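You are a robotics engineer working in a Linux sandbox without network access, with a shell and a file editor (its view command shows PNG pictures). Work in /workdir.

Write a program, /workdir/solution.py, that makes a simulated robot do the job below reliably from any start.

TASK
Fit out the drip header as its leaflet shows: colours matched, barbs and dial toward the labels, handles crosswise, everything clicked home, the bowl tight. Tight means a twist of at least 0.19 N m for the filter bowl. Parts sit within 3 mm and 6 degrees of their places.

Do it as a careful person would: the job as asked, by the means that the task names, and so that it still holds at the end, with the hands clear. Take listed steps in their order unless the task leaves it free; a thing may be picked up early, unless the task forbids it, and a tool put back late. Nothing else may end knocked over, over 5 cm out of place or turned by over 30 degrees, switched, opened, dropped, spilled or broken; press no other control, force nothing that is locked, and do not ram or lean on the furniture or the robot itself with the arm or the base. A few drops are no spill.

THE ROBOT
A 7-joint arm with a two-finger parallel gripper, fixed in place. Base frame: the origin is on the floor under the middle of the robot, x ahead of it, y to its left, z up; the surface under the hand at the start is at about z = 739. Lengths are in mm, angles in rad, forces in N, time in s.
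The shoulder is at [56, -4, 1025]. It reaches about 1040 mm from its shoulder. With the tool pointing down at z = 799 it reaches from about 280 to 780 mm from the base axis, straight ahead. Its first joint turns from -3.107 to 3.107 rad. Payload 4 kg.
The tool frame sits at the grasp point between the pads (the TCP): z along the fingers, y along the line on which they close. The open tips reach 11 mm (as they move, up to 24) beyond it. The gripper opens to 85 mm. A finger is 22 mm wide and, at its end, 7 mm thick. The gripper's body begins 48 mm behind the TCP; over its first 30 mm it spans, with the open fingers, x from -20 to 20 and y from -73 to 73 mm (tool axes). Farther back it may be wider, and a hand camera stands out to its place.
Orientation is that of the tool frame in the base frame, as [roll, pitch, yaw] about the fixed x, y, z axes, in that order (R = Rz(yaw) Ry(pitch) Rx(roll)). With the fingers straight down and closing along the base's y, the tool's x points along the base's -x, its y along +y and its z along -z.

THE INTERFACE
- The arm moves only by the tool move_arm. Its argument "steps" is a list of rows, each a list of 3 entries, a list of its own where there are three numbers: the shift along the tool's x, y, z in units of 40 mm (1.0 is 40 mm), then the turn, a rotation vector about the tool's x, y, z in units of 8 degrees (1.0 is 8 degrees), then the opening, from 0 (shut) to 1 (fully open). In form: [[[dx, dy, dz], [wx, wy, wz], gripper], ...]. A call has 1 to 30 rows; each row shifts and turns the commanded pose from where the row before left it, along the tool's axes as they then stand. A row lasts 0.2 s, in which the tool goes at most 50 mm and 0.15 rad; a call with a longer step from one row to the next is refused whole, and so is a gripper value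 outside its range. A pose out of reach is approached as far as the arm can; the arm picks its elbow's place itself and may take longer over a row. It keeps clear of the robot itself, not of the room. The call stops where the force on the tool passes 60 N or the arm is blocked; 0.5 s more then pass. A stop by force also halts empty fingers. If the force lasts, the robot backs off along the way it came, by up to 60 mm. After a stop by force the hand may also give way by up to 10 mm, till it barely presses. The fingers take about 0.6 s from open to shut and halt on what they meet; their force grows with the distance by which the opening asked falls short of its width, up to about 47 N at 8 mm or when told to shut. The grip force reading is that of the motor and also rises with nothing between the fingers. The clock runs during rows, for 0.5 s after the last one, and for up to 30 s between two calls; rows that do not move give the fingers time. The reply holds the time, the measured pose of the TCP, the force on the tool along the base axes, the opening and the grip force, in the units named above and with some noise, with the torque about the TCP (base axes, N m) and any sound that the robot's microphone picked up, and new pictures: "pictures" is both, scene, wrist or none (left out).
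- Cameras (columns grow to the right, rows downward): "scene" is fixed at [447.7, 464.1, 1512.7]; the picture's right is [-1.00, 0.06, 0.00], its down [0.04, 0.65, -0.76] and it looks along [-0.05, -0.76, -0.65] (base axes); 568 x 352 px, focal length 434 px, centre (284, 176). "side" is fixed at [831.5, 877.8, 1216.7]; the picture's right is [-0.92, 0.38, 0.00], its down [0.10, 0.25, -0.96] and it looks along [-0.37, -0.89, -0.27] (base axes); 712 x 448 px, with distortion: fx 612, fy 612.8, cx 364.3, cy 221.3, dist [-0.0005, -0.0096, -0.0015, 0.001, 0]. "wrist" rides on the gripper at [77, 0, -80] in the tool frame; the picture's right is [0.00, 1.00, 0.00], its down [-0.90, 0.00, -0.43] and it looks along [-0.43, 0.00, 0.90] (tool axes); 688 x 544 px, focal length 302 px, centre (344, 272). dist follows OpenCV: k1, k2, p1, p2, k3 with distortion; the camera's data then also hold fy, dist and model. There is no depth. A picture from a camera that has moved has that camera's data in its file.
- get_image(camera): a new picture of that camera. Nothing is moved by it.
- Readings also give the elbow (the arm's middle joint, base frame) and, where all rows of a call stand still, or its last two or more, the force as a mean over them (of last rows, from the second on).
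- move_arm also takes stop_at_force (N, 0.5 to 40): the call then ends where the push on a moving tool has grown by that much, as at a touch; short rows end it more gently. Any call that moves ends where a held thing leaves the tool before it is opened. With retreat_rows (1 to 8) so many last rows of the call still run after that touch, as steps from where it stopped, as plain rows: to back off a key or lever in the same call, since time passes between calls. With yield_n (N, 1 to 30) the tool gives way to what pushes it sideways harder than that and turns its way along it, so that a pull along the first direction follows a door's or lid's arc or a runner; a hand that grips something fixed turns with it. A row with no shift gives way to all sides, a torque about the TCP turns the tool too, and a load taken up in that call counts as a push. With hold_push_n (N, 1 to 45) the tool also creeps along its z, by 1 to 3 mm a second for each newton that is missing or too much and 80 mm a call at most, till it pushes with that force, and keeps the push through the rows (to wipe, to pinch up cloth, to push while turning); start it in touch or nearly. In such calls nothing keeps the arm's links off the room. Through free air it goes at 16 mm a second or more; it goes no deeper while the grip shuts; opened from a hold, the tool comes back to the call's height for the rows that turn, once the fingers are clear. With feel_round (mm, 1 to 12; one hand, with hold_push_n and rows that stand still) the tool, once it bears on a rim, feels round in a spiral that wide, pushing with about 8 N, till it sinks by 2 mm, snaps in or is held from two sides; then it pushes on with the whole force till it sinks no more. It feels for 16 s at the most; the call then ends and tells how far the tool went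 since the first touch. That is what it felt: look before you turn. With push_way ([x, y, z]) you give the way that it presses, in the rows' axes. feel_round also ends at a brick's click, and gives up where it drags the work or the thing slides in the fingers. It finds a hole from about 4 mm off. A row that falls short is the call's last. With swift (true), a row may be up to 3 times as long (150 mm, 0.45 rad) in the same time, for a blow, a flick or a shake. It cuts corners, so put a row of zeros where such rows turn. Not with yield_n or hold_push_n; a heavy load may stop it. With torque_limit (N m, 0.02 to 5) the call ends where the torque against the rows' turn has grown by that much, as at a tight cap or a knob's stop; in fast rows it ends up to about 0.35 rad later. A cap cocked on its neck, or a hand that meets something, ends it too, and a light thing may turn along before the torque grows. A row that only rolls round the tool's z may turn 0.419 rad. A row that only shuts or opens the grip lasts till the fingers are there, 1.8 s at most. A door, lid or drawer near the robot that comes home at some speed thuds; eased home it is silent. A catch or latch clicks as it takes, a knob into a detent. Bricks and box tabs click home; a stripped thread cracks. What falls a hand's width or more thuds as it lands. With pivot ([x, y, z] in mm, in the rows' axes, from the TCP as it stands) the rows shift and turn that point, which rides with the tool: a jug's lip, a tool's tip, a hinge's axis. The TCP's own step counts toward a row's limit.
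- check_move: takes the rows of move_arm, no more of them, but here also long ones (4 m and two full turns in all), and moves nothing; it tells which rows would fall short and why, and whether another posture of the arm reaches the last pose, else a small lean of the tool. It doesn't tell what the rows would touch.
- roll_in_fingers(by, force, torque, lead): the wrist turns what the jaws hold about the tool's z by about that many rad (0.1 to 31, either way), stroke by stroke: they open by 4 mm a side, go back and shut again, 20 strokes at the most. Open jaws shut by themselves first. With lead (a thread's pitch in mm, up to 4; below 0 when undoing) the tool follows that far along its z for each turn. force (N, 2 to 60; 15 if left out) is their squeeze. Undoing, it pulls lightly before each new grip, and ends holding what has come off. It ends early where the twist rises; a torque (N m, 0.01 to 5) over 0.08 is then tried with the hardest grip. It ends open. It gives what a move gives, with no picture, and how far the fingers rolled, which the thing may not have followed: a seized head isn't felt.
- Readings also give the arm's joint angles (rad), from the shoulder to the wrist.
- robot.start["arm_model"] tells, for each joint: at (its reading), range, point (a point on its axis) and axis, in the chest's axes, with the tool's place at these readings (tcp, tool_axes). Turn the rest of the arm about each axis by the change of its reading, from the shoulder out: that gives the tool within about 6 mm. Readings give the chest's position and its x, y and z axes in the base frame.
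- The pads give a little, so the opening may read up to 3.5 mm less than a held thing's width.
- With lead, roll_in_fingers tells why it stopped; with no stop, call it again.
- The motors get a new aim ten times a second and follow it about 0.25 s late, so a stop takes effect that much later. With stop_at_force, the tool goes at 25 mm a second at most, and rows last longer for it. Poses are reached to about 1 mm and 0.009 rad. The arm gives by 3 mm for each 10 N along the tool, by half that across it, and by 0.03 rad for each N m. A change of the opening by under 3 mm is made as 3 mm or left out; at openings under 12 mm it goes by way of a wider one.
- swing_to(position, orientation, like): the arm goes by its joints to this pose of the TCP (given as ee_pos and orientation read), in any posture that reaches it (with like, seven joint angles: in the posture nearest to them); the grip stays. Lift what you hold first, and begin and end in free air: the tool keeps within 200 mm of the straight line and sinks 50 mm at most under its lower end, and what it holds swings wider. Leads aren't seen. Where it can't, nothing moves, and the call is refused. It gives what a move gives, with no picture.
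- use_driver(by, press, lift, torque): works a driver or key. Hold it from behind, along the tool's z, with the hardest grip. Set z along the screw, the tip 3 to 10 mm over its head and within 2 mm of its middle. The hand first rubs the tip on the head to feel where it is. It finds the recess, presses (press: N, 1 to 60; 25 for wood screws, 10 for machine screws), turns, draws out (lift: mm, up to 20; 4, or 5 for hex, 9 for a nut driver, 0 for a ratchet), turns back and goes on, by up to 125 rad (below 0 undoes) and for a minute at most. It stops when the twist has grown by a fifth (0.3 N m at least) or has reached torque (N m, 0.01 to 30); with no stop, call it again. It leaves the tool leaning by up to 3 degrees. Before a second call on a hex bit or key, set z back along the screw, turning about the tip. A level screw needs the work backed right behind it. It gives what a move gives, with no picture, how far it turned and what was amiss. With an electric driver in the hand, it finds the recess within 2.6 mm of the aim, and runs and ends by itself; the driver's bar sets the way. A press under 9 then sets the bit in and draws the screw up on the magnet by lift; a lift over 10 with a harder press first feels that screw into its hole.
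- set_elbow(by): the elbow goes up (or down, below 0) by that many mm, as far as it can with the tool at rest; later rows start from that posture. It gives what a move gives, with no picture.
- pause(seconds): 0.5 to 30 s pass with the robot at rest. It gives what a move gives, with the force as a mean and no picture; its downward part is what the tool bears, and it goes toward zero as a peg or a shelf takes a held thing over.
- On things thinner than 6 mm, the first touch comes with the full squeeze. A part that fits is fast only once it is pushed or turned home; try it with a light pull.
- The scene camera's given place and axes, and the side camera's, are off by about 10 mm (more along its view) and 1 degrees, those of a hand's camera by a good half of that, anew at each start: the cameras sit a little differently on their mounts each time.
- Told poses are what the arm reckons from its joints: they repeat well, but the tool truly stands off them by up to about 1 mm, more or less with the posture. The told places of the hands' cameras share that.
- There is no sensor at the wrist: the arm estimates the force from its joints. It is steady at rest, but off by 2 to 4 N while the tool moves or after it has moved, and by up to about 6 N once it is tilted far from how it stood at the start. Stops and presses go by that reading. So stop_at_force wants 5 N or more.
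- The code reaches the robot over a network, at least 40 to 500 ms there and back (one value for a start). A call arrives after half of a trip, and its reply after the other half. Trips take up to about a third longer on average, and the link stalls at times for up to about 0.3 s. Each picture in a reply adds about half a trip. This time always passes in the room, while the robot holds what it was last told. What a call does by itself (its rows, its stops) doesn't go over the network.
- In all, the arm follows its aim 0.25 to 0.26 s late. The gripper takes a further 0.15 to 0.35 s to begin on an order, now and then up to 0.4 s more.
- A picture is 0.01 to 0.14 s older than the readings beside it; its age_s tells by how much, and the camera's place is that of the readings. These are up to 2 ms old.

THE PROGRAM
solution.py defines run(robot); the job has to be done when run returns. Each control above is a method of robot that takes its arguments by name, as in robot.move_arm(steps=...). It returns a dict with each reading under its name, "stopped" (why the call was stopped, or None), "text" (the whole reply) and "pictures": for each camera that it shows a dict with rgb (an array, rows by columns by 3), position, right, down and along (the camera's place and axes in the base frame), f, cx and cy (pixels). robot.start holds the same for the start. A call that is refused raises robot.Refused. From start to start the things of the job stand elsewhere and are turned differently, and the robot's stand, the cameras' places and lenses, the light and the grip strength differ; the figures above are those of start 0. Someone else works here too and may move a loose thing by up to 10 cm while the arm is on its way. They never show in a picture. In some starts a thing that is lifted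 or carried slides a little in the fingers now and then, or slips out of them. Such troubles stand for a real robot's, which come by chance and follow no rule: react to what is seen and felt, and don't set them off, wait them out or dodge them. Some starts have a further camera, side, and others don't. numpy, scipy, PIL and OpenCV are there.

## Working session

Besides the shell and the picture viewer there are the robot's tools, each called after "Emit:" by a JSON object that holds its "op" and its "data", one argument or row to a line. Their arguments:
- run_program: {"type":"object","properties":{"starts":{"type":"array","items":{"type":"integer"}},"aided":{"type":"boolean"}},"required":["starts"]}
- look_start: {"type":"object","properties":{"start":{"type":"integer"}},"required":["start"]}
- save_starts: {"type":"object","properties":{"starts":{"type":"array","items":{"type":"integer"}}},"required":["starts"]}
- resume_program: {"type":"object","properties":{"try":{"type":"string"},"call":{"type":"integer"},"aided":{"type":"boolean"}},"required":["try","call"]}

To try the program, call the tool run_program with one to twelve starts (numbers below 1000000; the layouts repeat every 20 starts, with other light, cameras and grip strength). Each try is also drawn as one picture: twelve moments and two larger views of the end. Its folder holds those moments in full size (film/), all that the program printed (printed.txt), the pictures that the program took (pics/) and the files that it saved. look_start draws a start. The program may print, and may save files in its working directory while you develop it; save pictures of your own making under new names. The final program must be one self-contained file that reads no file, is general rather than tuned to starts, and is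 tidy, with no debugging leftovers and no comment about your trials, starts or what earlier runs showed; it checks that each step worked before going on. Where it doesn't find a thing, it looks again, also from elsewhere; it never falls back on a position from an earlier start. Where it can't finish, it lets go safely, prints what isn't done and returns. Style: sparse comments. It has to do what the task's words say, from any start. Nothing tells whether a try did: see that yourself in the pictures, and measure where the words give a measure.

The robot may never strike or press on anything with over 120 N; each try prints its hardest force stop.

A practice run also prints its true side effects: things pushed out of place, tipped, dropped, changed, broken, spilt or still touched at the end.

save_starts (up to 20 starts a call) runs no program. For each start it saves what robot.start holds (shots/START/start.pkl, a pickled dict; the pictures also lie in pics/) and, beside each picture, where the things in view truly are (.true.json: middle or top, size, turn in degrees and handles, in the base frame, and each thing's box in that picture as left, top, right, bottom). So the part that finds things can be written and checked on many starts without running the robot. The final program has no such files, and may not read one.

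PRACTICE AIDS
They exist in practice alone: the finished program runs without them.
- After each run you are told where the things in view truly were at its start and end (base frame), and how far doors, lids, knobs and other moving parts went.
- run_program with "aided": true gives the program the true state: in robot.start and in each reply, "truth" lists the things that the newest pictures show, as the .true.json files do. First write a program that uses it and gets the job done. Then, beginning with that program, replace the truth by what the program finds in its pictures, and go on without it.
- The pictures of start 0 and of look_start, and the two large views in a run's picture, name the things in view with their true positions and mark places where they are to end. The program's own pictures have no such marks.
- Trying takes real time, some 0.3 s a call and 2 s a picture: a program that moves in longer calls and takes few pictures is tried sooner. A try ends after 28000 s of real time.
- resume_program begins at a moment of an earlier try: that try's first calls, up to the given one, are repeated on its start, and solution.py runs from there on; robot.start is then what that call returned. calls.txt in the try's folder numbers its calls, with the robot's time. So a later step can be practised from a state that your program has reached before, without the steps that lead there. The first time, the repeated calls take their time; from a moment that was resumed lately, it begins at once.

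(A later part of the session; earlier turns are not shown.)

```bash
cd /workdir; cat src/35_parts.py src/40_scene.py src/45_slide.py
```

```text
SIDEWAYS = turn(np.pi / 2, EX)
# The lead in score that a thing's known pose has over any other that a single view suggests.
GLIMPSED, EXPECTED, STUDIED = 0.0, 0.08, 0.3
# A grip line runs through a part between these two points; the pads close on it, along one of its ways or any way.
GripLine = collections.namedtuple('GripLine', 'start end width ways cost', defaults=(None, 0))
# Two patches of a thing that tell one end from the other: the percentile of brightness to compare, and its least log ratio.
Shading = collections.namedtuple('Shading', 'dark light percentile ratio')


def band(radius, low, high):
    """Points on a band round the z axis, and their normals."""
    normals = np.array([level(a) for a in np.arange(0, 2 * np.pi, 0.06)])
    return radius * normals + np.resize(np.linspace(low, high, 4), len(normals))[:, None] * EZ, normals


def underside(xs, ys):
    return np.array(list(itertools.product(xs, ys, [0]))), -EZ


class Thing:
    """A thing's frame has its origin at the foot and z up its axis. It rests at one of its (tilt, spin) in degrees."""
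    rests = [(0, 0)]
    turns = 0  # how many turns about its axis look alike; 0 for a round thing
    least = 0.45  # the score from which it counts as found
    shading = None

    def __init__(self, colour):
        self.colour, self.body = colour, self.build(colour)
        self.middle = middle_of(self.body)
        self.corners = np.vstack([solid.corners for solid in self.body])
        self.radius = np.linalg.norm(self.corners - self.middle, axis=1).max()
        self.last = None  # where its middle was last seen
        self.put(None, GLIMPSED)

    def put(self, T, lead=None):
        self.pose, self.solids = T, [] if T is None else placed(self.body, T)
        self.lead = self.lead if lead is None else lead
        if T is not None:
            self.last = apply(T, self.middle)

    @contextlib.contextmanager
    def taken_away(self):
        T = self.pose
        self.put(None)
        yield
        self.put(T)

    def on_spot(self, T, spot):
        """This pose, shifted so that the middle is over a spot and the lowest corner on it."""
        return shifted(T, spot - [*apply(T, self.middle)[:2], apply(T, self.corners)[:, 2].min()])

    def resting(self, rest, yaw, spot):
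        return self.on_spot(turn(yaw) @ turn(rest[0] * DEG, EX) @ turn(rest[1] * DEG), spot)

    def settled(self, T):
        """This pose, tipped over to the nearest rest."""
        count, up = self.turns or 180, T[2, :3]
        ups = [(turn(tilt * DEG, EX) @ turn(spin * DEG + 2 * np.pi * k / count))[2, :3]
               for tilt, spin in self.rests for k in range(count)]
        nearest = max(ups, key=lambda other: other @ up)
        return T @ turn(angle_between(nearest, up), unit(np.cross(nearest, up)))

    def attitudes(self):
        """Poses that are turned every which way."""
        spins = np.arange(8 // self.turns if self.turns else 1) * np.pi / 4
        return [turn(yaw) @ turn(tilt, EX) @ turn(spin) for tilt in np.arange(9) * np.pi / 8 for spin in spins
                for yaw in np.linspace(0, 2 * np.pi, int(15 * np.sin(tilt)) + 1, endpoint=False)]

    def yaws(self, rest):
        count = 24 if rest[0] % 180 else 24 // self.turns if self.turns else 1
        return np.arange(count) * np.pi / 12

    def apart(self, A, B):
        """How far two poses of it differ, at its ends and, unless it is round, at its sides."""
        ends = np.array([(0, 0, 0), (0, 0, self.corners[:, 2].max()), (self.turns and 20, 0, 0)])
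        return min(np.linalg.norm(apply(A @ turn(2 * np.pi * k / max(self.turns, 1)), ends) - apply(B, ends), axis=1).max()
                   for k in range(max(self.turns, 1)))

    def __str__(self):
        return f'{self.colour} {self.name}' if self.colour in COLOURS else self.name


class LongRack(Thing):
    name, turns = 'long rack', 2

    @staticmethod
    def build(colour):
        return [box((-94, 94), (-22, 22), (0, 19), colour)]


class ShortRack(Thing):
    name, turns = 'short rack', 2

    @staticmethod
    def build(colour):
        return [box((-65, 65), (-22, 22), (0, 19), colour)]


class Part(Thing):
    """Fitted, a part is turned as the header's frame is, with its foot at x and the height of its seat.

    On the way down its foot passes the top of what it goes over, and then the rim of the fit.
    """
    stands, clicks = True, True
    pushes = (20, 30, 40)  # the forces that may drive it home
    drag, feel = 0, 11  # the friction of the fit, and the push with which to feel for it
    slant, press_gap = 15 * DEG, 0
    lays = [(90, 0)]  # how it may be laid down on its side
    flats, end_face = 24, 0  # the sides on which pads may close, and the radius of ends that it can be taken by

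    def __init__(self, colour, x):
        super().__init__(colour)
        self.x, self.balls = x, balls_round(self.body)
        self.home, self.fitted, self.moves = False, False, 0


class Cartridge(Part):
    name, height, over, rim, seat = 'cartridge', 32, 73, 73, 59
    clicks, pushes, drag, end_face = False, (28,), 8, 7
    rests = [(0, 0), (90, 0)]
    grips = [GripLine((0, 0, 2), (0, 0, 30), 14)]

    @staticmethod
    def build(colour):
        return [lathe([(5.5, 0), (7, 2), (7, 30), (5.5, 32)], colour, 16)]


class Tap(Part):
    name, height, over, rim, seat, turns, flats = 'tap', 61, 91, 73, 59, 1, 12
    rests = [(0, 0)] + [(90, spin) for spin in (74, -74, 110, -110, 145, -145, 180)]
    lays = [(90, spin) for spin in (180, 74, -74)]
    grips = [GripLine((0, 0, 1), (0, 0, 33), 34)]

    @staticmethod
    def build(colour):
        return [rod(17.2, 0, 34, colour, 12, np.pi / 12), rod(16, 34, 52, 'black'),
                box((-3.5, 3.5), (-3.5, 3.5), (52, 61), 'yellow'),
                rod(4.5, 15, 38, 'black', 12).at(pose(t=(0, 0, 43)) @ SIDEWAYS)]


class Handle(Part):
    name, height, over, rim, seat, turns = 'handle', 17, 120, 120, 111, 2
    rests = [(0, 0), (90, 11), (90, -11), (180, 0)]
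    shading = Shading(underside((-1.5, 0, 1.5), (-1.5, 0, 1.5)), underside((-13, -9, 9, 13), (-1.5, 1.5)), 50, 0.2)
    grips = [GripLine((0, 0, 0), (0, 0, 17), 16, [EY]), GripLine((0, 0, 0), (0, 0, 17), 40, [EX], 1)]

    @staticmethod
    def build(colour):
        plan = [(i * x, j * y) for x, y in ((20, 4.1), (1, 7.8)) for i in (-1, 1) for j in (-1, 1)]
        return [Solid([(x, y, z) for x, y in plan for z in (0, 17)], colour)]


class Gauge(Part):
    name, height, over, rim, seat, turns = 'gauge', 70, 71, 71, 57.5, 1
    stands, feel = False, 8
    rests = [(90, 0), (90, 180)] + [(tilt, spin) for tilt in (68, 100, 130, 165) for spin in (90, -90)]
    lays = [(90, 0), (68, 90), (68, -90)]
    grips = [GripLine((0, 0, 30), (0, 0, 66), 22, [EY]),
             GripLine((0, -11, 47.5), (0, 11, 47.5), 45, [rot(k * 25 * DEG * EY) @ EX for k in range(-2, 3)], 1)]

    @staticmethod
    def build(colour):
        face = pose(t=(0, 0, 47.5)) @ SIDEWAYS
        return [rod(22.5, -11, 11, colour, 32).at(face), rod(20, 11, 11.2, 'white').at(face),
                rod(8.7, 15.5, 26, 'yellow', 6), rod(5, 0, 15.5, 'yellow', 12)]


class Spine(Part):
    name, height, over, rim, seat = 'spine', 92, 70, 70, 58
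    least, slant = 0.3, 25 * DEG
    rests = [(0, 0), (90, 0)]
    shading = Shading(band(7.5, 24, 30), band(7.5, 10, 16), 12, 0.2)
    grips = [GripLine((0, 0, 4), (0, 0, 88), 15)]

    @staticmethod
    def build(colour):
        return [lathe([(7.5, 0), (7.5, 87), (5, 91.9)], 'pale', 16), rod(5, 91.9, 92, colour, 16)]


class Pack(Part):
    name, height, over, rim, seat = 'disc pack', 64, 150, 150, 70
    clicks, pushes, press_gap, end_face = False, (12,), 22, 14
    rests = [(0, 0), (90, 0)]
    grips = [GripLine((0, 0, 1), (0, 0, 63), 36)]

    @staticmethod
    def build(colour):
        return [rod(18, 0, 64, colour)]


class Bowl(Part):
    name, height, over, rim, seat = 'bowl', 107, 150, 70, 59
    clicks, pushes = False, ()
    rests = [(0, 0), (92, 0)]
    shading = Shading(band(28, 10, 24), band(25, 80, 95), 50, 0.0)
    grips = [GripLine((0, 0, 30), (0, 0, 98), 50)]

    @staticmethod
    def build(colour):
        return [rod(28, 0, 28, colour), lathe([(25, 28), (25, 98), (22, 103.6), (8, 107)], colour)]


def job_parts(colours):
    """All parts in the leaflet's order, for outlets whose labels have these colours."""
    return ([kind(colour, x) for kind in (Cartridge, Tap, Handle) for colour, x in zip(colours, OUTLET_X)]
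            + [Gauge('black', GAUGE_X), Spine('white', 0), Pack('orange', 0), Bowl('grey', 0)])


CROSS = cv2.getStructuringElement(cv2.MORPH_CROSS, (3, 3))
SHEET = box((-212, 212), (0, 2), (0, 302), 'grey').at(turn(-29 * DEG, EX))
LEAFLET = Solid(np.vstack([SHEET.corners, [(x, 200, 0) for x in (-212, 212)]]), 'print')


def find_leaflet(views, header):
    """The pose of the leaflet's lower edge, where the table's colour ends, or None."""
    xs, ys, cell = np.arange(-500, 800, 4.0), np.arange(100, 500, 4.0), 4.0
    ground = apply(header, np.stack(np.broadcast_arrays(xs, ys[:, None], 0.0), -1))
    paper, count = np.zeros(ground.shape[:2]), np.full(ground.shape[:2], 0.3)
    for view in views:
        pixels = view.project(ground)
        seen = view.inside(pixels) & ~view.read(view.hand | view.paint(placed(HEADER, header), 3), pixels)
        paper += seen * np.abs(np.log(view.read(view.image, pixels) + 0.02) @ [-1, 0, 1]).clip(0, 0.2)
        count += seen
    dx, dy = np.meshgrid(np.arange(-62, 63) * cell, np.arange(-36, 37) * cell)
    best = (0.03, None)
    for yaw in np.arange(-30, 31, 1.5) * DEG:
        along, back = np.abs(dx * np.cos(yaw) + dy * np.sin(yaw)), dy * np.cos(yaw) - dx * np.sin(yaw)
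        margin = (along < 212) & (back > 0) & (back < 16)
        around = (along < 236) & (np.abs(back) < 16) & ~margin
        score = cv2.filter2D(paper / count, -1, margin / margin.sum() - around / around.sum(), borderType=cv2.BORDER_REPLICATE)
        row, column = np.unravel_index(score.argmax(), score.shape)
        if score.max() > best[0]:
            best = (score.max(), header @ pose(rot(yaw * EZ), (xs[column], ys[row], 0)))
    if best[1] is None:
        return None
    sights = [(view, view.fingers) for view in views]
    return refine(sights, [SHEET], best[1], spread(15, 15, 0.5, 0.01, 0.01, 0.03), (14, 8, 4))[0]


def best_of(options):
    return max(options, key=lambda option: option[0], default=(0.0, None))


class Window:
    """A small, evenly scaled part of a view, for holding stencils of a thing against it."""

    def __init__(self, view, thing, centre, reach, known, T=None):
        cell = max(1.2, thing.radius / 28)
        self.view, self.thing, self.size = view, thing, 2 * int(reach / cell) + 1
        self.scale = max((centre - view.origin) @ view.camera[:3, 2], 60) / view.f / cell
        self.corner = view.project(centre) - self.size // 2 / self.scale
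        in_front = known if T is None else [s for s in known if s.may_hide(apply(T, thing.corners), view.origin)]
        self.open = ~self.paint(in_front) & (self.cut(~view.hand) > 0.5)
        self.evidence = {}  # 1 where a colour shows and nothing known accounts for it, -1 where it is plainly missing
        self.shows = np.zeros(self.open.shape, np.float32)
        for colour in {solid.colour for solid in thing.body}:
            same, kin = (self.paint([s for s in known if s.colour in group]) for group in ((colour, 'print'), KIN[colour]))
            shows, missing = self.cut(view.mask(colour) & ~view.hand) * ~same, self.cut(~view.mask(colour, loose=True))
            self.evidence[colour] = shows * (~kin | self.open) - missing * self.open
            self.shows = np.maximum(self.shows, shows * ~kin)

    def cut(self, image):
        warp = np.column_stack([np.eye(2), -self.corner]) * self.scale
        return cv2.warpAffine(image.view(np.uint8) * np.uint8(255), warp, (self.size, self.size)) / np.float32(255)

    def paint(self, solids):
        canvas = np.zeros((self.size, self.size), np.uint8)
        for solid in solids:
            fill(canvas, (self.view.cast(solid) - self.corner) * self.scale, 1)
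        return cv2.dilate(canvas, np.ones((3, 3))) > 0

    def stencils(self, T):
        """For each of the thing's colours, the weight of every cell; and of those round its outline."""
        canvas, colours = np.zeros((self.size, self.size), np.uint8), list(self.evidence)
        eye = apply(inv(T), self.view.origin)
        for solid in sorted(self.thing.body, key=lambda solid: -np.linalg.norm(solid.middle - eye)):
            cells = (self.view.project(apply(T, solid.corners)) - self.corner) * self.scale
            fill(canvas, cells, 1 + colours.index(solid.colour))
        areas = {colour: cv2.erode((canvas == k + 1).astype(np.float32), CROSS) for k, colour in enumerate(colours)}
        total = sum(area.sum() ** 0.5 for area in areas.values()) + 1
        inner = {colour: area / (area.sum() ** 0.5 * total + 1) for colour, area in areas.items()}
        ring = (cv2.dilate(canvas, np.ones((7, 7))) > 0) & (cv2.dilate(canvas, np.ones((3, 3))) == 0)
        return inner, (ring / (ring.sum() + 1) * 1.5).astype(np.float32)

    def score(self, T):
        """How well the thing at this pose fills its stencil, at most 1, and the share of it that is in sight."""
        inner, ring = self.stencils(T)
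        total, judged, seen = (sum((weights * image(self.evidence[colour])).sum() for colour, weights in inner.items())
                               for image in (np.positive, np.abs, lambda evidence: self.open | (evidence > 0)))
        spill = (ring * self.shows).sum()
        return total / (0.9 * judged + 0.1 * seen + 1e-6) - spill / (seen + 0.05), seen

    def slide(self, T):
        """The best score as the thing slides over its support from this pose, and the pose that gives it."""
        inner, ring = self.stencils(T)
        x, y, w, h = cv2.boundingRect((ring > 0).astype(np.uint8))
        if not w:
            return -1.0, T

        def match(image, weights):
            return cv2.matchTemplate(image, weights[y:y + h, x:x + w], cv2.TM_CCORR)

        scores = sum(match(self.evidence[colour], weights) for colour, weights in inner.items())
        _, best, _, place = cv2.minMaxLoc(scores - match(self.shows, ring))
        middle = apply(T, self.thing.middle)
        pixel = self.view.project(middle) + (np.array(place) - [x, y]) / self.scale
        return best, shifted(T, self.view.on_level(pixel, middle[2]) - middle)

    def best_yaws(self, rest, spot):
        """The best (score, pose) in one rest, and for a round thing that lies, the best the other way round."""
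        def at(yaw):
            return *self.slide(self.thing.resting(rest, yaw, spot)), yaw

        options = [at(yaw) for yaw in self.thing.yaws(rest)]
        best = best_of(options)
        for option in [best] + ([at(best[2] + np.pi)] if rest[0] % 180 and not self.thing.turns else []):
            for step in (5 * DEG, 2 * DEG) if len(options) > 1 and option[0] > -0.1 else ():
                option = best_of([option, at(option[2] - step), at(option[2] + step)])
            yield option[:2]


class Scene:
    """What is known of the things on the table."""
    ORDER = (LongRack, ShortRack, Pack, Tap, Bowl, Gauge, Spine, Handle, Cartridge)

    def __init__(self, header, colours):
        self.header, self.parts, self.white = header, job_parts(colours), None
        self.racks = [LongRack('wood'), ShortRack('wood')]
        self.things = sorted(self.racks + self.parts, key=lambda thing: self.ORDER.index(type(thing)))
        self.fixed = placed(HEADER, header)
        self.labels = [box((x - a, x + a), (y - b, y + b), (BOARD_TOP, BOARD_TOP + 0.1), colour).at(header)
                       for (x, y, a, b), colour in zip(LABELS, [*colours, 'white'])]
        self.leaflet = box((-200, 560), (140, 500), (0, 275), 'print').at(header)
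        self.bounds = [box((800, 900), (-900, 600), (-100, 900), 'print').at(header),
                       box((-900, 900), (520, 600), (-100, 900), 'print').at(header)]

    def solids(self, *without):
        return self.fixed + [self.leaflet] + [s for thing in self.things if thing not in without for s in thing.solids]

    def near(self, spot, reach, *without):
        """The loose parts within reach of a spot."""
        return [part for part in self.parts if part.pose is not None and part not in without
                and not self.in_seat(part, part.pose) and np.linalg.norm(part.last - spot) < reach]

    def seat(self, part):
        """The pose that a part is to end in; a handle is turned as its tap is."""
        T = self.header @ pose(t=(part.x, 0, part.seat))
        taps = [tap for tap in self.parts if isinstance(tap, Tap) and tap.x == part.x and tap.fitted]
        return frame(EZ, taps[0].pose[:3, 1], T[:3, 3]) if isinstance(part, Handle) and taps else T

    def in_seat(self, part, T):
        off = T[:3, 3] - apply(self.header, (part.x, 0, part.seat))
        return T[2, 2] > 0.98 and np.hypot(*off[:2]) < 6 and -10 < off[2] < part.rim - part.seat + 2

    def true_to_seat(self, part):
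        """Whether the part is in its seat and turned as it should be."""
        twist = heading(part.pose[:3, 0]) - heading(self.seat(part)[:3, 0])
        return self.in_seat(part, part.pose) and (not part.turns or abs(wrap(twist, 2 * np.pi / part.turns)) < 4 * DEG)

    def lift(self, part, goal):
        """How far over this goal a part is brought in."""
        return max(part.over - part.seat + 25, 50) if self.in_seat(part, goal) else 50

    def on_table(self, spots, margin=0):
        flat = apply(inv(self.header), spots)[..., :2]
        return ((flat > np.array([-490, -325]) + margin) & (flat < np.array([785, 480]) - margin)).all(-1)

    def support(self, spot):
        """The spot on the board, rack or table under this one."""
        for solid in [self.fixed[0]] + [solid for rack in self.racks for solid in rack.solids]:
            if solid.distance(np.array([*spot[:2], TABLE + 8])) < -3:
                return np.array([*spot[:2], solid.corners[:, 2].max()])
        return np.array([*spot[:2], TABLE])

    def sights(self, thing, T, views):
        """The nearest views that have this pose in them, each with all else that it shows."""
        middle, others = apply(T, thing.middle), self.solids(thing) + self.labels
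        near = sorted((view for view in views if view.inside(view.project(middle), 8)
                       and not view.read(view.hand, view.project(middle))),
                      key=lambda view: np.linalg.norm(middle - view.origin))
        return [(view, others + view.fingers) for view in near[:4]]

    @staticmethod
    def judge(thing, T, sights):
        """How well the views bear out this pose, up to 1, and how many whole views of it they amount to."""
        middle, scores, shares, weights = apply(T, thing.middle), [], [], []
        for view, others in sights:
            region, seen = Window(view, thing, middle, 1.4 * thing.radius + 8, others, T).score(T)
            ray = view.origin - middle
            edges = agreement(view, placed(thing.body, T), others)[0]
            scores.append(0.6 * region + 0.4 * edges + 0.1 * right_way_round(view, thing, T, others))
            shares.append(seen)
            weights.append(max(ray[2], 20) / np.linalg.norm(ray) ** 3)
        weights = np.array(shares) * weights / max(weights, default=1)
        return weights @ scores / (weights.sum() + 0.05), sum(shares)

    def patches(self, thing, view):
        """Patches of the thing's colour that nothing known accounts for: (pixels, their spots just over the table)."""
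        known = [s for s in self.solids(thing) + self.labels if alike(s.colour, thing.colour) or s.colour == 'print']
        fresh = view.mask(thing.colour) & ~view.hand & ~view.paint(known, 2)
        for pixels in view.blobs(cv2.morphologyEx(fresh.astype(np.uint8), cv2.MORPH_OPEN, np.ones((3, 3))), 20):
            flat = view.on_level(pixels, TABLE + 15)
            pixel = np.linalg.norm(flat.mean(0) - view.origin) / view.f
            if self.on_table(flat.mean(0)) and pixel < 2.2 and len(pixels) * pixel ** 2 > 0.4 * thing.least * thing.radius ** 1.8:
                yield pixels, flat

    def guesses(self, thing, view):
        """Rough poses of the thing in a view, with their scores."""
        known = self.solids(thing) + self.labels
        for pixels, flat in self.patches(thing, view):
            centre = flat.mean(0)
            extent = min(np.linalg.norm(flat - centre, axis=1).max(), 70)
            window = Window(view, thing, centre, 1.3 * thing.radius + 0.7 * extent + 12, known)
            for rest in thing.rests:
                height = apply(thing.resting(rest, 0, TABLE * EZ), thing.middle)[2]
                yield from window.best_yaws(rest, self.support(view.on_level(pixels.mean(0), height)))

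    def polish(self, thing, T, views, slack=4.0):
        """The best (score, pose) of the thing near this pose."""
        sights, upright = self.sights(thing, T, views), abs(T[2, 2]) > 0.999
        if isinstance(thing, Part) and self.in_seat(thing, T):
            doubt = spread(0.8, 0.8, 3, 0.004, 0.004, 0.12)
        else:
            doubt = spread(slack, slack, 0.2, 0.003, 0.003, 0.15) if upright else spread(slack, slack, slack / 3, *[slack / 30] * 3)
        T = refine(sights, thing.body, T, doubt)[0]
        score, seen = self.judge(thing, T, sights)
        return score if seen > 0.25 else 0.0, T

    def search(self, thing, views, known=()):
        """The best (score, pose) of a thing in these views; poses known before have a slight lead."""
        rack = self.racks[1].pose
        if isinstance(thing, Spine) and rack is not None:
            in_rack = best_of(self.polish(thing, pose(t=apply(rack, (x, 0, 6))), views, 0.7) for x in (-40, 40))
            if in_rack[0] > thing.least:
                return in_rack
        guesses = sorted((guess for view in views for guess in self.guesses(thing, view)), key=lambda guess: -guess[0])
        tried = list(known)
        for score, T in guesses:
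            if score > max(0.1, guesses[0][0] - 0.35) and len(tried) < 8 and all(thing.apart(T, other) > 6 for other in tried):
                tried.append(T)
        found = [self.polish(thing, T, views) for T in tried]
        return best_of((score + 0.04 * (k < len(known)), T) for k, (score, T) in enumerate(found))

    def review(self, part, view):
        """Finds a part and its neighbours anew in a near view."""
        for other in self.near(part.last, 100, part):
            score, T = self.polish(other, other.pose, [view], 2.0)
            other.put(T if score > other.least + 0.1 else other.pose)
        seated = self.in_seat(part, part.pose)
        score, T = self.measure(part, [view]) if seated else self.search(part, [view], [part.pose])
        part.put(T if score > part.least - 0.1 else None)

    def measure(self, part, views):
        """The best (score, pose) of a part in its seat, down which it may not have gone all the way."""
        found = [self.polish(part, shifted(part.pose, up * EZ), views) for up in (0, 6, -6)]
        return best_of((score + 0.04 * (k == 0), T) for k, (score, T) in enumerate(found))

    def update(self, view, *without):
        """Follows loose things near the camera that have been moved, and takes up those that were lost."""
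        for thing in self.things:
            if thing in without or (thing.pose is not None and thing not in self.near(view.origin, 380)):
                continue
            score, seen = (0, 1) if thing.pose is None else self.judge(thing, thing.pose, self.sights(thing, thing.pose, [view]))
            if score > thing.least - 0.25 or seen < 0.6:
                continue
            better, T = self.search(thing, [view])
            if better > thing.least + 0.1 and (thing.pose is None or np.linalg.norm(apply(T, thing.middle) - thing.last) < 160):
                thing.put(T)
            elif score < -0.1:
                thing.put(None)


def edge_field(view):
    """For each pixel the direction of its edge, as a complex number of twice its angle that is near 1 on a clear edge."""
    logs = np.log(cv2.GaussianBlur(view.raw.astype(np.float32), (0, 0), 1.0) + 12)
    slopes = (cv2.Sobel(logs, cv2.CV_32F, 1, 0) + 1j * cv2.Sobel(logs, cv2.CV_32F, 0, 1)) / 8
    field = np.mean(slopes ** 2, -1)
    power = np.abs(field)
    return field / (np.maximum(power, cv2.dilate(power, np.ones((5, 5)))) + 0.012 ** 2)


class Imprint:
    """The edges that a part shows in the shut fingers, by which to tell later how it has slid."""

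    def __init__(self, view, part, hold, width):
        self.hold, self.pads = hold, (fingertip(width) - 8) * EZ
        solids, field = placed(part.body, view.tool @ hold), edge_field(view)
        pixels = np.argwhere(view.paint(solids, 2) & ~view.hand & (np.abs(field) > 0.55))[:, ::-1]
        pixels = pixels[::len(pixels) // 300 + 1]
        ends = view.origin + np.column_stack([(pixels - view.centre) / view.f, np.ones(len(pixels))]) @ view.camera[:3, :3].T
        depths = np.min([Solid(s.corners, s.colour, s.planes - [0, 0, 0, 1.2]).crossing(view.origin, ends) for s in solids], 0)
        hit = np.isfinite(depths)
        self.points = apply(inv(view.tool), view.origin + (ends - view.origin)[hit] * (depths[hit, None] + 1.5))
        self.edges = view.read(field, pixels[hit])

    def slide(self, aside, along, pivot):
        return pose(t=self.pads + [aside, 0, along]) @ turn(pivot, EY) @ pose(t=-self.pads)

    def scores(self, view, field, asides, alongs, pivots):
        shifts = np.array([(x, 0, z) for x in asides for z in alongs], np.float32)
        rows = []
        for pivot in pivots:
            pixels = view.project(apply(self.slide(0, 0, pivot), self.points) + shifts[:, None], view.eye).astype(np.float32)
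            found = cv2.remap(np.dstack([field.real, field.imag]), pixels, None, cv2.INTER_LINEAR)
            rows.append((found[..., 0] @ self.edges.real + found[..., 1] @ self.edges.imag) / np.sum(np.abs(self.edges) ** 2))
        return np.reshape(rows, (len(pivots), len(asides), len(alongs))).transpose(1, 2, 0)
```

```bash
cd /workdir; cat src/50_grasp.py src/55_pilot.py src/60_survey.py src/65_plan.py
```

```text
# The tool's pose in the frame of the part as it is held and as it lies, the width between the pads, and how far it is
# from being a firm hold.
Grasp = collections.namedtuple('Grasp', 'tool approach width cost')
PLAYS = (18, 12, 8, 5)


def backed(T, by):
    return T @ pose(t=(0, 0, -by))


def holds_on(line, closing, way_in, middle):
    """The tool's poses for holding a grip line from one direction, with their costs."""
    points, R, tip = np.linspace(line.start, line.end, 65), frame(way_in, closing)[:3, :3], fingertip(line.width)
    length = np.linalg.norm(points[-1] - points[0])
    slant = abs((points[-1] - points[0]) @ way_in) / length
    anchors = points[np.linspace(0, 64, min(int(length / 2) + 1, 11) if slant > 0.3 else 3).astype(int)]
    depths = np.array((0,) if slant > 0.99 else (-3, 2, 6, 11))
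    spots = (anchors[:, None] - way_in * (tip - depths)[:, None]).reshape(-1, 3)
    local = (points - spots[:, None]) @ R
    touch = (np.abs(local[..., 0]) < 11.2) & (local[..., 2] < tip + 0.1) & (local[..., 2] > tip - 37)
    count = np.maximum(touch.sum(1), 1)
    aside, lever = (local[..., 0] * touch).sum(1) / count, np.linalg.norm(touch @ points / count[:, None] - middle, axis=1)
    contact = count * length / 65
    costs = line.cost + 12 / contact + (aside / 8) ** 2 + (lever / 60) ** 2
    return [(pose(R, spots[k]), costs[k]) for k in np.flatnonzero(contact > 4.5)]


def grasps(part):
    """The ways to take hold of a part as it lies."""
    up, lines, found = part.pose[2, :3], list(part.grips), []
    upright, across = abs(up[2]) > 0.95, unit(np.cross(EZ, up))
    if upright:
        round_about = [level(2 * np.pi * k / part.flats) for k in range(part.flats // 2)]
    else:
        round_about = [level(heading(across) + k * 15 * DEG) for k in range(-3, 4)]
    if part.end_face and not upright:
        lines.append(GripLine(part.middle - part.end_face * across, part.middle + part.end_face * across, part.height, [EZ], 2))
    for line in lines:
        along = unit(np.subtract(line.end, line.start))
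        for closing in [sign * way for way in line.ways or round_about for sign in (-1, 1) if abs(way @ up) < 0.75]:
            rise = np.arcsin(closing @ up)  # level pads square up a flat side that leans a little
            skew = turn(rise if line.ways and abs(rise) < 0.25 else 0, unit(np.cross(up, closing)))
            skew = pose(t=part.middle) @ skew @ pose(t=-part.middle)
            for lean in np.arange(-180, 180, 15 if upright else 7.5) * DEG:
                way_in = np.cross(closing, along) * np.sin(lean) - along * np.cos(lean)
                if way_in @ up < -0.4:
                    found += [Grasp(T, skew @ T, line.width, cost + 4 * rise ** 2)
                              for T, cost in holds_on(line, closing, way_in, part.middle)]
    return found


def lowest(poses, balls):
    return (poses[..., 2, :3] @ balls[:, :3].T + poses[..., 2, 3:] - balls[:, 3]).min(-1)


def over_table(poses, width):
    return np.minimum(lowest(poses, hand_balls(width)), lowest(poses, hand_balls(width + 12))) - TABLE


def hand_room(T, width, solids, least=1.0):
    """The cost of the hand's nearness to things as it shuts or opens here, and the opening that suits."""
    best = (np.inf, None)
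    shut = min(clearance(T, hand_balls(width), solids, 10), 3 * over_table(T, width))
    for play in PLAYS if shut > least else ():
        balls = hand_balls(width + play)
        room = min(shut, clearance(T, balls, solids, 10), clearance(backed(T, 15), balls, solids, 10))
        if room > least:
            best = min(best, (4 / room - 0.4 + 4 / play - 0.2, min(width + play, 85)), key=lambda option: option[0])
        if room >= shut:
            break
    return best


def slips_on(grasp, part):
    """Whether the open fingers get to this grasp without touching the part."""
    return all(clearance(backed(grasp.approach, by), hand_balls(grasp.width + play), part.body, 3) > least
               for by, play, least in ((0, 8, 2), (0, 1, -0.7), (12, 8, 2), (25, 8, 2)))


class Pilot:
    """Takes the hand from place to place past what the scene holds, and takes its pictures."""

    def __init__(self, robot):
        self.robot, self.arm = robot, Arm(robot)
        self.model = self.arm.model
        self.column = rod(60, TABLE - 50, self.model.shoulder[2] + 60, 'print', 12).at(pose(t=self.model.shoulder * [1, 1, 0]))
        self.eye, self.scene, self.watching = MOUNT, None, False
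        self.held, self.hold = None, None  # the part in the fingers, and its pose in the tool's frame

    def picture(self, *without):
        """A new view, from which the scene takes what has changed; these things are left to the caller."""
        if self.held:
            self.held.put(self.arm.tool @ self.hold)
        view = View(self.robot.get_image(camera='wrist')['pictures']['wrist'], self.arm.gap, self.eye, self.scene)
        if self.watching:
            self.scene.update(view, self.held, *without)
        return view

    def obstacles(self, *without):
        return [self.column] + (self.scene.solids(*without) + self.scene.bounds if self.scene else [])

    def load(self):
        """Balls round the hand and what it holds."""
        balls = hand_balls(round(self.arm.gap))
        if self.held:
            balls = np.vstack([balls, np.column_stack([apply(self.hold, self.held.balls[:, :3]), self.held.balls[:, 3]])])
        return balls

    def legs(self, a, b):
        """Postures from one to another, close enough for the robot to swing straight from each to the next."""
        path = np.array([self.model.forward(q)[:3, 3] for q in np.linspace(a, b, 7)])
        stray = np.linalg.norm(path - np.linspace(path[0], path[-1], 7), axis=1).max()
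        if stray < 150 and path[:, 2].min() > path[[0, -1], 2].min() - 35:
            return [b]
        return self.legs(a, (a + b) / 2) + self.legs((a + b) / 2, b)

    def route(self, joints):
        """How far to rise first, and the postures to swing through to end over this one, clear of everything."""
        balls, solids, goal = self.load(), self.obstacles(self.held), self.model.forward(joints)

        def clear(q):
            T = self.model.forward(q)
            return (apply(T, balls[:, :3])[:, 2] - balls[:, 3]).min() > TABLE + 55 and clearance(T, balls, solids) > room

        def passable(a, b):
            key, count = (room, *a, *b), int(np.abs((b - a) * [9, 9, 8, 7, 4, 5, 2]).sum() * 3) + 3
            if key not in tried:
                tried[key] = all(clear(a + (b - a) * (k * 0.618 % 1)) for k in range(1, count))
            return tried[key]

        detours, tried = [(0, [])], {}
        for tuck, swerve in itertools.product((0.3, 0.55, 0.8), (0, 0.35, -0.35, 0.7, -0.7)):
            via = (self.arm.joints + joints) / 2 + [swerve, -tuck, 0, 0.3 * tuck, 0, 0.7 * tuck, 0]
            detours.append((500 * (tuck + abs(swerve)), [via.clip(*(self.model.range + [0.1, -0.1]).T)]))
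        for room in (14, 4):
            starts, ends = ({lift: q for lift in (0, 30, 60, 100, 150, 210, 290)
                             if (q := self.model.track(low, shifted(T, lift * EZ))) is not None and clear(q)}
                            for low, T in ((self.arm.joints, self.arm.tool), (joints, goal)))
            for up, down, (_, via) in sorted(itertools.product(starts, ends, detours), key=lambda way: way[0] + way[1] + way[2][0]):
                way = [starts[up], *via, ends[down]]
                if all(map(clear, via)) and all(passable(a, b) for a, b in zip(way, way[1:])):
                    return up, [q for a, b in zip(way, way[1:]) for q in self.legs(a, b)]
        raise Trouble('there is no free way there')

    def glide(self, joints):
        """Goes to a posture by the joints: in rows where they end in that posture, else with swings."""
        start = q = self.arm.joints
        path = np.array([self.model.forward(q)[:3, 3] for q in np.linspace(start, joints, 7)])
        change = np.abs(joints - start)
        count = int(max(np.linalg.norm(np.diff(path, axis=0), axis=1).max() / 6, np.linalg.norm(change) / 0.13)) + 1
        poses = [self.model.forward(q) for q in np.linspace(start, joints, count + 1)[1:]]
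        if all((q := self.model.track(q, T)) is not None for T in poses) and np.abs(q - joints).max() < 0.2:
            return self.arm.follow(poses)
        try:
            return self.arm.swing(joints)
        except Trouble:
            if change.max() < 0.5:
                raise
            return self.glide((start + joints) / 2) and self.glide(joints)

    def travel(self, joints):
        goal, (up, way) = self.model.forward(joints), self.route(joints)
        if not ((not up or self.arm.rise(up, 35)) and all(self.glide(q) for q in way)
                and (np.linalg.norm(goal[:3, 3] - self.arm.tool[:3, 3]) < 5 or self.arm.line(goal, 30))):
            raise Trouble(f'the arm stopped on its way: {self.arm.stopped}')

    def go_look(self, spot, target, roll=None):
        """Aims the camera at the target from as near this spot as is easy, with the last joint near the roll if given."""
        inward = unit((self.model.shoulder + 520 * unit((spot - self.model.shoulder) * [1, 1, 0]) - spot) * [1, 1, 0])
        poses, costs = [], []
        for pull, lift, yaw in itertools.product(range(0, 320, 40), (0, 60, 140), np.arange(12) * np.pi / 6):
            origin = spot + pull * inward + lift * EZ
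            poses.append(frame(target - origin, level(yaw), origin) @ turn(-13 * DEG, EX) @ inv(self.eye))
            costs.append(pull / 60 + lift / 50)
        q, strain = self.model.postures(np.array(poses))
        cost = strain + np.array(costs)[:, None] + 0.15 * np.abs(q - self.arm.joints).max(-1)
        if roll is not None:
            cost += (q[..., 6] - roll) ** 2
        solids, balls = self.obstacles(self.held), self.load()
        for k in np.argsort(cost.min(1))[:np.isfinite(cost.min(1)).sum()]:
            joints = self.model.track(q[k, cost[k].argmin()], poses[k])
            if joints is not None and clearance(poses[k], balls, solids) > 20:
                return self.travel(joints)
        raise Trouble('there is no place to look from')

    def look(self, spot, target, roll=None):
        self.go_look(spot, target, roll)
        return self.picture()


CLOSE_LOOKS = [((40, -90, 260), (120, -30, 15), 1.4), ((160, -140, 260), (160, -40, 15), 0.0),
               ((290, -90, 260), (210, -30, 15), -1.4)]
WIDE_LOOKS = [(530, -160), (530, 150), (170, 130), (-190, 150), (-190, -160), (170, -190)]


def first_sight(pilot):
    """A rough pose of the header and its labels' colours, from the start's pictures or else by looking round."""
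    pictures = pilot.robot.start['pictures']
    for name in sorted(pictures, key=lambda name: name != 'wrist'):
        if spotted := spot_header(View(pictures[name], pilot.arm.gap, MOUNT)):
            return spotted
    foot = pilot.model.shoulder * [1, 1, 0]
    for far, bearing in itertools.product((500, 620), (0, 0.45, -0.45, 0.9)):
        view = pilot.look(foot + 400 * level(bearing) + (TABLE + 420) * EZ, foot + far * level(bearing) + TABLE * EZ, 0.0)
        if spotted := spot_header(view):
            return spotted
    raise Trouble('the header is not to be seen')


def wide_looks(pilot, lean=(0, 0, 0)):
    header = pilot.scene.header
    return [pilot.look(apply(header, np.add((x, y, 390), lean)), apply(header, (x, y, 0)), 0.0) for x, y in WIDE_LOOKS]


def survey(pilot):
    """Finds the header, the camera's true place, the leaflet and the things on the table."""
    header, colours = first_sight(pilot)
    pilot.scene, views = Scene(header, colours), []
    for attempt in range(3):
        lean = np.array([20, -30, 25]) * attempt
        views += [pilot.look(apply(header, spot + lean), apply(header, target), roll) for spot, target, roll in CLOSE_LOOKS]
        views += wide_looks(pilot, lean)
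        fitted = calibrate(views, colours)
        if fitted and fitted[2] > 0.65:
            break
    else:
        raise Trouble('the camera could not be lined up with the header')
    header, pilot.eye, _ = fitted
    pilot.scene = scene = Scene(header, colours)
    scene.white = np.median([view.white for view in views], 0)
    for view in views:
        view.set_eye(pilot.eye)
        view.balance(scene)
    if (leaflet := find_leaflet(views, header)) is not None:
        scene.leaflet = LEAFLET.at(leaflet)
    for thing in scene.things:
        score, T = scene.search(thing, views)
        thing.put(T if score > thing.least else None)
    pilot.watching = True


HOVER = 75.0
STROKE = 36.0
Place = collections.namedtuple('Place', 'cost goal opening')
# A final plan ends in the part's seat; the others only bring it into a better position.
Plan = collections.namedtuple('Plan', 'cost part grasp place final')


def tilt_of(poses):
    return np.arccos(np.clip(-poses[..., 2, 2], -1, 1))


def ways_out(T, lift):
    """A pose of the tool, the one straight above it, and the one behind it."""
    return T, pose(t=lift * EZ) @ T, backed(T, HOVER)


def strain_at(model, poses, lift):
    return np.max([model.postures(T)[1] for T in ways_out(poses, lift)], 0).min(1)


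def glancing(picks):
    """The cost of the camera's looking flatly at what the fingers reach for."""
    return 4 * (1 + picks[..., 2, :3] @ unit(HOVER * EZ - MOUNT[:3, 3])) ** 2


class Goals:
    """Poses of one tilt for a part, each with a cost; the hand should lean less than the slant there."""

    def __init__(self, pilot, part, options, slant=60 * DEG, final=False):
        self.pilot, self.part, self.slant, self.final = pilot, part, slant, final
        self.poses, self.costs = np.array([T for T, _ in options]), np.array([cost for _, cost in options])
        self.solids, self.rooms = pilot.obstacles(part), {}
        self.lift = pilot.scene.lift(part, self.poses[0])

    def lean_cost(self, grasp):
        T = self.poses[0] @ grasp.tool
        fits = tilt_of(T) < self.slant + 30 * DEG and over_table(T, grasp.width) > 1.2
        return (tilt_of(T) / self.slant) ** 2 if fits else np.inf

    def open_to(self, T, width, lift):
        """Whether the arm can get to this pose and away from it."""
        ways = ways_out(T, lift)
        return (all(clearance(way, hand_balls(width + 12), self.solids) > 6 for way in ways[1:])
                and self.pilot.model.easiest(*ways) is not None)

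    def place(self, grasp, budget=np.inf):
        """The cheapest place within the budget that this grasp can put the part in, or None."""
        tools, best = self.poses @ grasp.tool, None
        costs = self.lean_cost(grasp) + self.costs + strain_at(self.pilot.model, tools, self.lift)
        for k in np.argsort(costs)[:24]:
            if costs[k] + 0.1 >= budget:
                break
            key = (grasp.width, *tools[k, :3, :3].round(2).flat, *tools[k, :3, 3].round())
            tight, opening = self.rooms[key] = self.rooms.get(key) or hand_room(tools[k], grasp.width, self.solids)
            if costs[k] + tight < budget and self.open_to(tools[k], grasp.width, self.lift):
                budget = costs[k] + tight
                best = Place(budget, self.poses[k], opening)
        return best

    def plan(self, budget=30.0):
        """The cheapest plan within the budget that takes the part from where it is to one of the goals, or None."""
        part, model, best = self.part, self.pilot.model, None
        options = [(grasp, lean) for grasp in grasps(part) if (lean := self.lean_cost(grasp)) + grasp.cost < budget]
        if not options:
            return None
        picks = part.pose @ np.array([grasp.approach for grasp, _ in options])
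        costs = [grasp.cost for grasp, _ in options] + 0.5 * (tilt_of(picks) / (50 * DEG)) ** 4 + glancing(picks)
        costs += strain_at(model, picks, HOVER)
        bounds = costs + [lean for _, lean in options] + self.costs.min()
        for k in np.argsort(bounds):
            grasp = options[k][0]
            if bounds[k] + 0.15 >= budget or len(self.rooms) > 2500:
                break
            tight = hand_room(picks[k], grasp.width, self.solids)[0]
            if bounds[k] + tight + 0.15 < budget and slips_on(grasp, part):
                place = self.place(grasp, budget - costs[k] - tight)
                if place and self.open_to(picks[k], grasp.width, HOVER):
                    budget = costs[k] + tight + place.cost
                    best = Plan(budget, part, grasp, place, self.final)
        return best


def free_spots(pilot, part, near):
    """A few spots on the table with room round them and in easy reach, with their costs."""
    scene = pilot.scene
    spots = apply(scene.header, [(x, y, 0) for x in range(-440, 760, 30) for y in range(-270, 420, 30)])
    spots = spots[scene.on_table(spots, 70)] * [1, 1, 0] + TABLE * EZ
    low, high = (np.min([solid.distance(spots + height * EZ) for solid in pilot.obstacles(part)], 0) for height in (10, 190))
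    costs = (np.linalg.norm(spots - near, axis=1) + np.linalg.norm(spots - scene.seat(part)[:3, 3], axis=1)) / 500
    costs += np.maximum(75 - low, 0) / 20 + np.maximum(130 - high, 0) / 30 + np.where(low > part.radius + 8, 0, 100)
    costs += strain_at(pilot.model, np.array([frame(-EZ, np.cross(EZ, spot), spot + 40 * EZ) for spot in spots]), HOVER)
    chosen = []
    for k in np.argsort(costs):
        if all(np.linalg.norm(spots[k] - spot) > 80 for spot, _ in chosen):
            chosen.append((spots[k], costs[k] - costs.min()))
        if len(chosen) == 5:
            break
    return chosen


def table_goals(pilot, part, T, spots):
    """Goals on the table in which the part is tilted as at this pose, and from which it is easy to turn upright."""
    options = [(part.on_spot(turn(k * np.pi / 6) @ T, spot), cost) for spot, cost in spots for k in range(12)]
    if T[2, 2] < 0.7:
        solids, balls, k = pilot.obstacles(part), hand_balls(60), 2 if T[2, 2] > -0.7 else 1
        picks = np.array([frame(-P[:3, k] - EZ, np.cross(EZ, P[:3, k]), apply(P, part.middle)) for P, _ in options])
        later = strain_at(pilot.model, picks, HOVER) + [4 / max(clearance(pick, balls, solids), 0.4) for pick in picks]
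        options = [(P, cost + min(extra, 10)) for (P, cost), extra in zip(options, later)]
    return Goals(pilot, part, options)


def plan_for(pilot, part):
    """The best next move for a part: into its seat, upright, or to where there is more room."""
    seat, spots = pilot.scene.seat(part), free_spots(pilot, part, part.last)
    count, up, weary, ways = part.turns or 24, part.pose[2, 2], 8 * min(part.moves, 3), []
    if up > 0.95 or not isinstance(part, Tap):
        ways.append((0.0, Goals(pilot, part, [(seat @ turn(2 * np.pi * k / count), 0) for k in range(count)], part.slant, True)))
    if up < 0.95 and part.stands:
        ways.append((2.5, table_goals(pilot, part, np.eye(4), spots)))
    elif up < 0.95:
        ways.append((2.5, Goals(pilot, part, [(seat @ turn(k * np.pi / 12), abs(k) / 30) for k in range(-12, 12)], 32 * DEG)))
    if up < 0.95:
        ways += [(3.0 if up < -0.3 else 6.0 + weary, table_goals(pilot, part, part.resting(rest, 0, EZ), spots)) for rest in part.lays]
    ways.append(((3.0 if up > 0.95 else 6.0) + weary, table_goals(pilot, part, part.settled(part.pose), spots)))
    best, budget = None, 45.0
    for extra, goals in ways:
        if extra < budget and (plan := goals.plan(budget - extra)):
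            best, budget = plan._replace(cost=plan.cost + extra), plan.cost + extra
    return best


def plan_room_for(pilot, part, budget):
    """A move of a loose neighbour after which the part has a plan within the budget, or None."""
    for other in sorted(pilot.scene.near(part.last, 130, part), key=lambda other: np.linalg.norm(other.last - part.last)):
        with other.taken_away():
            freed = plan_for(pilot, part)
        if freed and freed.cost < budget:
            spots = free_spots(pilot, other, other.last)
            spots = [(spot, cost) for spot, cost in spots if np.linalg.norm(spot - part.last) > 130] or spots
            if plan := table_goals(pilot, other, other.settled(other.pose), spots).plan():
                return plan
    return None


def plan_sweep(pilot, part):
    """Where the shut fingertips start, and the way they go, to push a cramped part into the open; or None."""
    solids, balls, floor = pilot.obstacles(part), hand_balls(0), apply(part.pose, part.corners)[:, 2].min()
    walls = [solid for solid in solids if solid.corners[:, 2].max() > floor + 4]

    def room(by):
        return clearance(shifted(part.pose, by), part.balls, walls, 40)

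    def free(T, among):
        return clearance(T, balls, among, 5) > 1.5

    ways = [(room(STROKE * way) - room(0), way) for way in map(level, np.arange(24) * np.pi / 12)
            if min(room(far * way) for far in (5, 12, 22, STROKE)) > min(room(0), 0) - 1
            and pilot.scene.on_table(part.last + 2 * STROKE * way, 30)]
    leans = [-EZ] + [np.sin(tilt) * level(k * np.pi / 4) - np.cos(tilt) * EZ for tilt in (0.3, 0.6, 0.9) for k in range(8)]
    tools = np.array([backed(frame(lean, level(k * np.pi / 6), part.last), fingertip(0)) for lean in leans for k in range(12)])
    tools[:, 2, 3] += floor + 2.5 - lowest(tools, balls)
    costs = strain_at(pilot.model, tools, HOVER) + (tilt_of(tools) / 0.6) ** 2
    options = [(cost + abs(aside) * 3 - gain / 5, T, way, aside) for cost, T in zip(costs, tools) if cost < 8
               for gain, way in ways for aside in (0, 0.35, -0.35) if gain > 3]
    for _, T, way, aside in sorted(options, key=lambda option: option[0]):
        T = shifted(T, aside * part.radius * np.cross(EZ, way))
        if not free(T, solids) or free(T, part.solids):
            continue
        while not free(shifted(T, way), part.solids):
            T = shifted(T, -2 * way)
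        if (all(free(shifted(T, far * way), solids) for far in (0, 20, STROKE))
                and all(free(backed(T, by), solids + part.solids) for by in (8, 20, 40, HOVER))
                and pilot.model.easiest(*ways_out(T, HOVER), shifted(T, STROKE * way)) is not None):
            return T, STROKE * way
    return None
```

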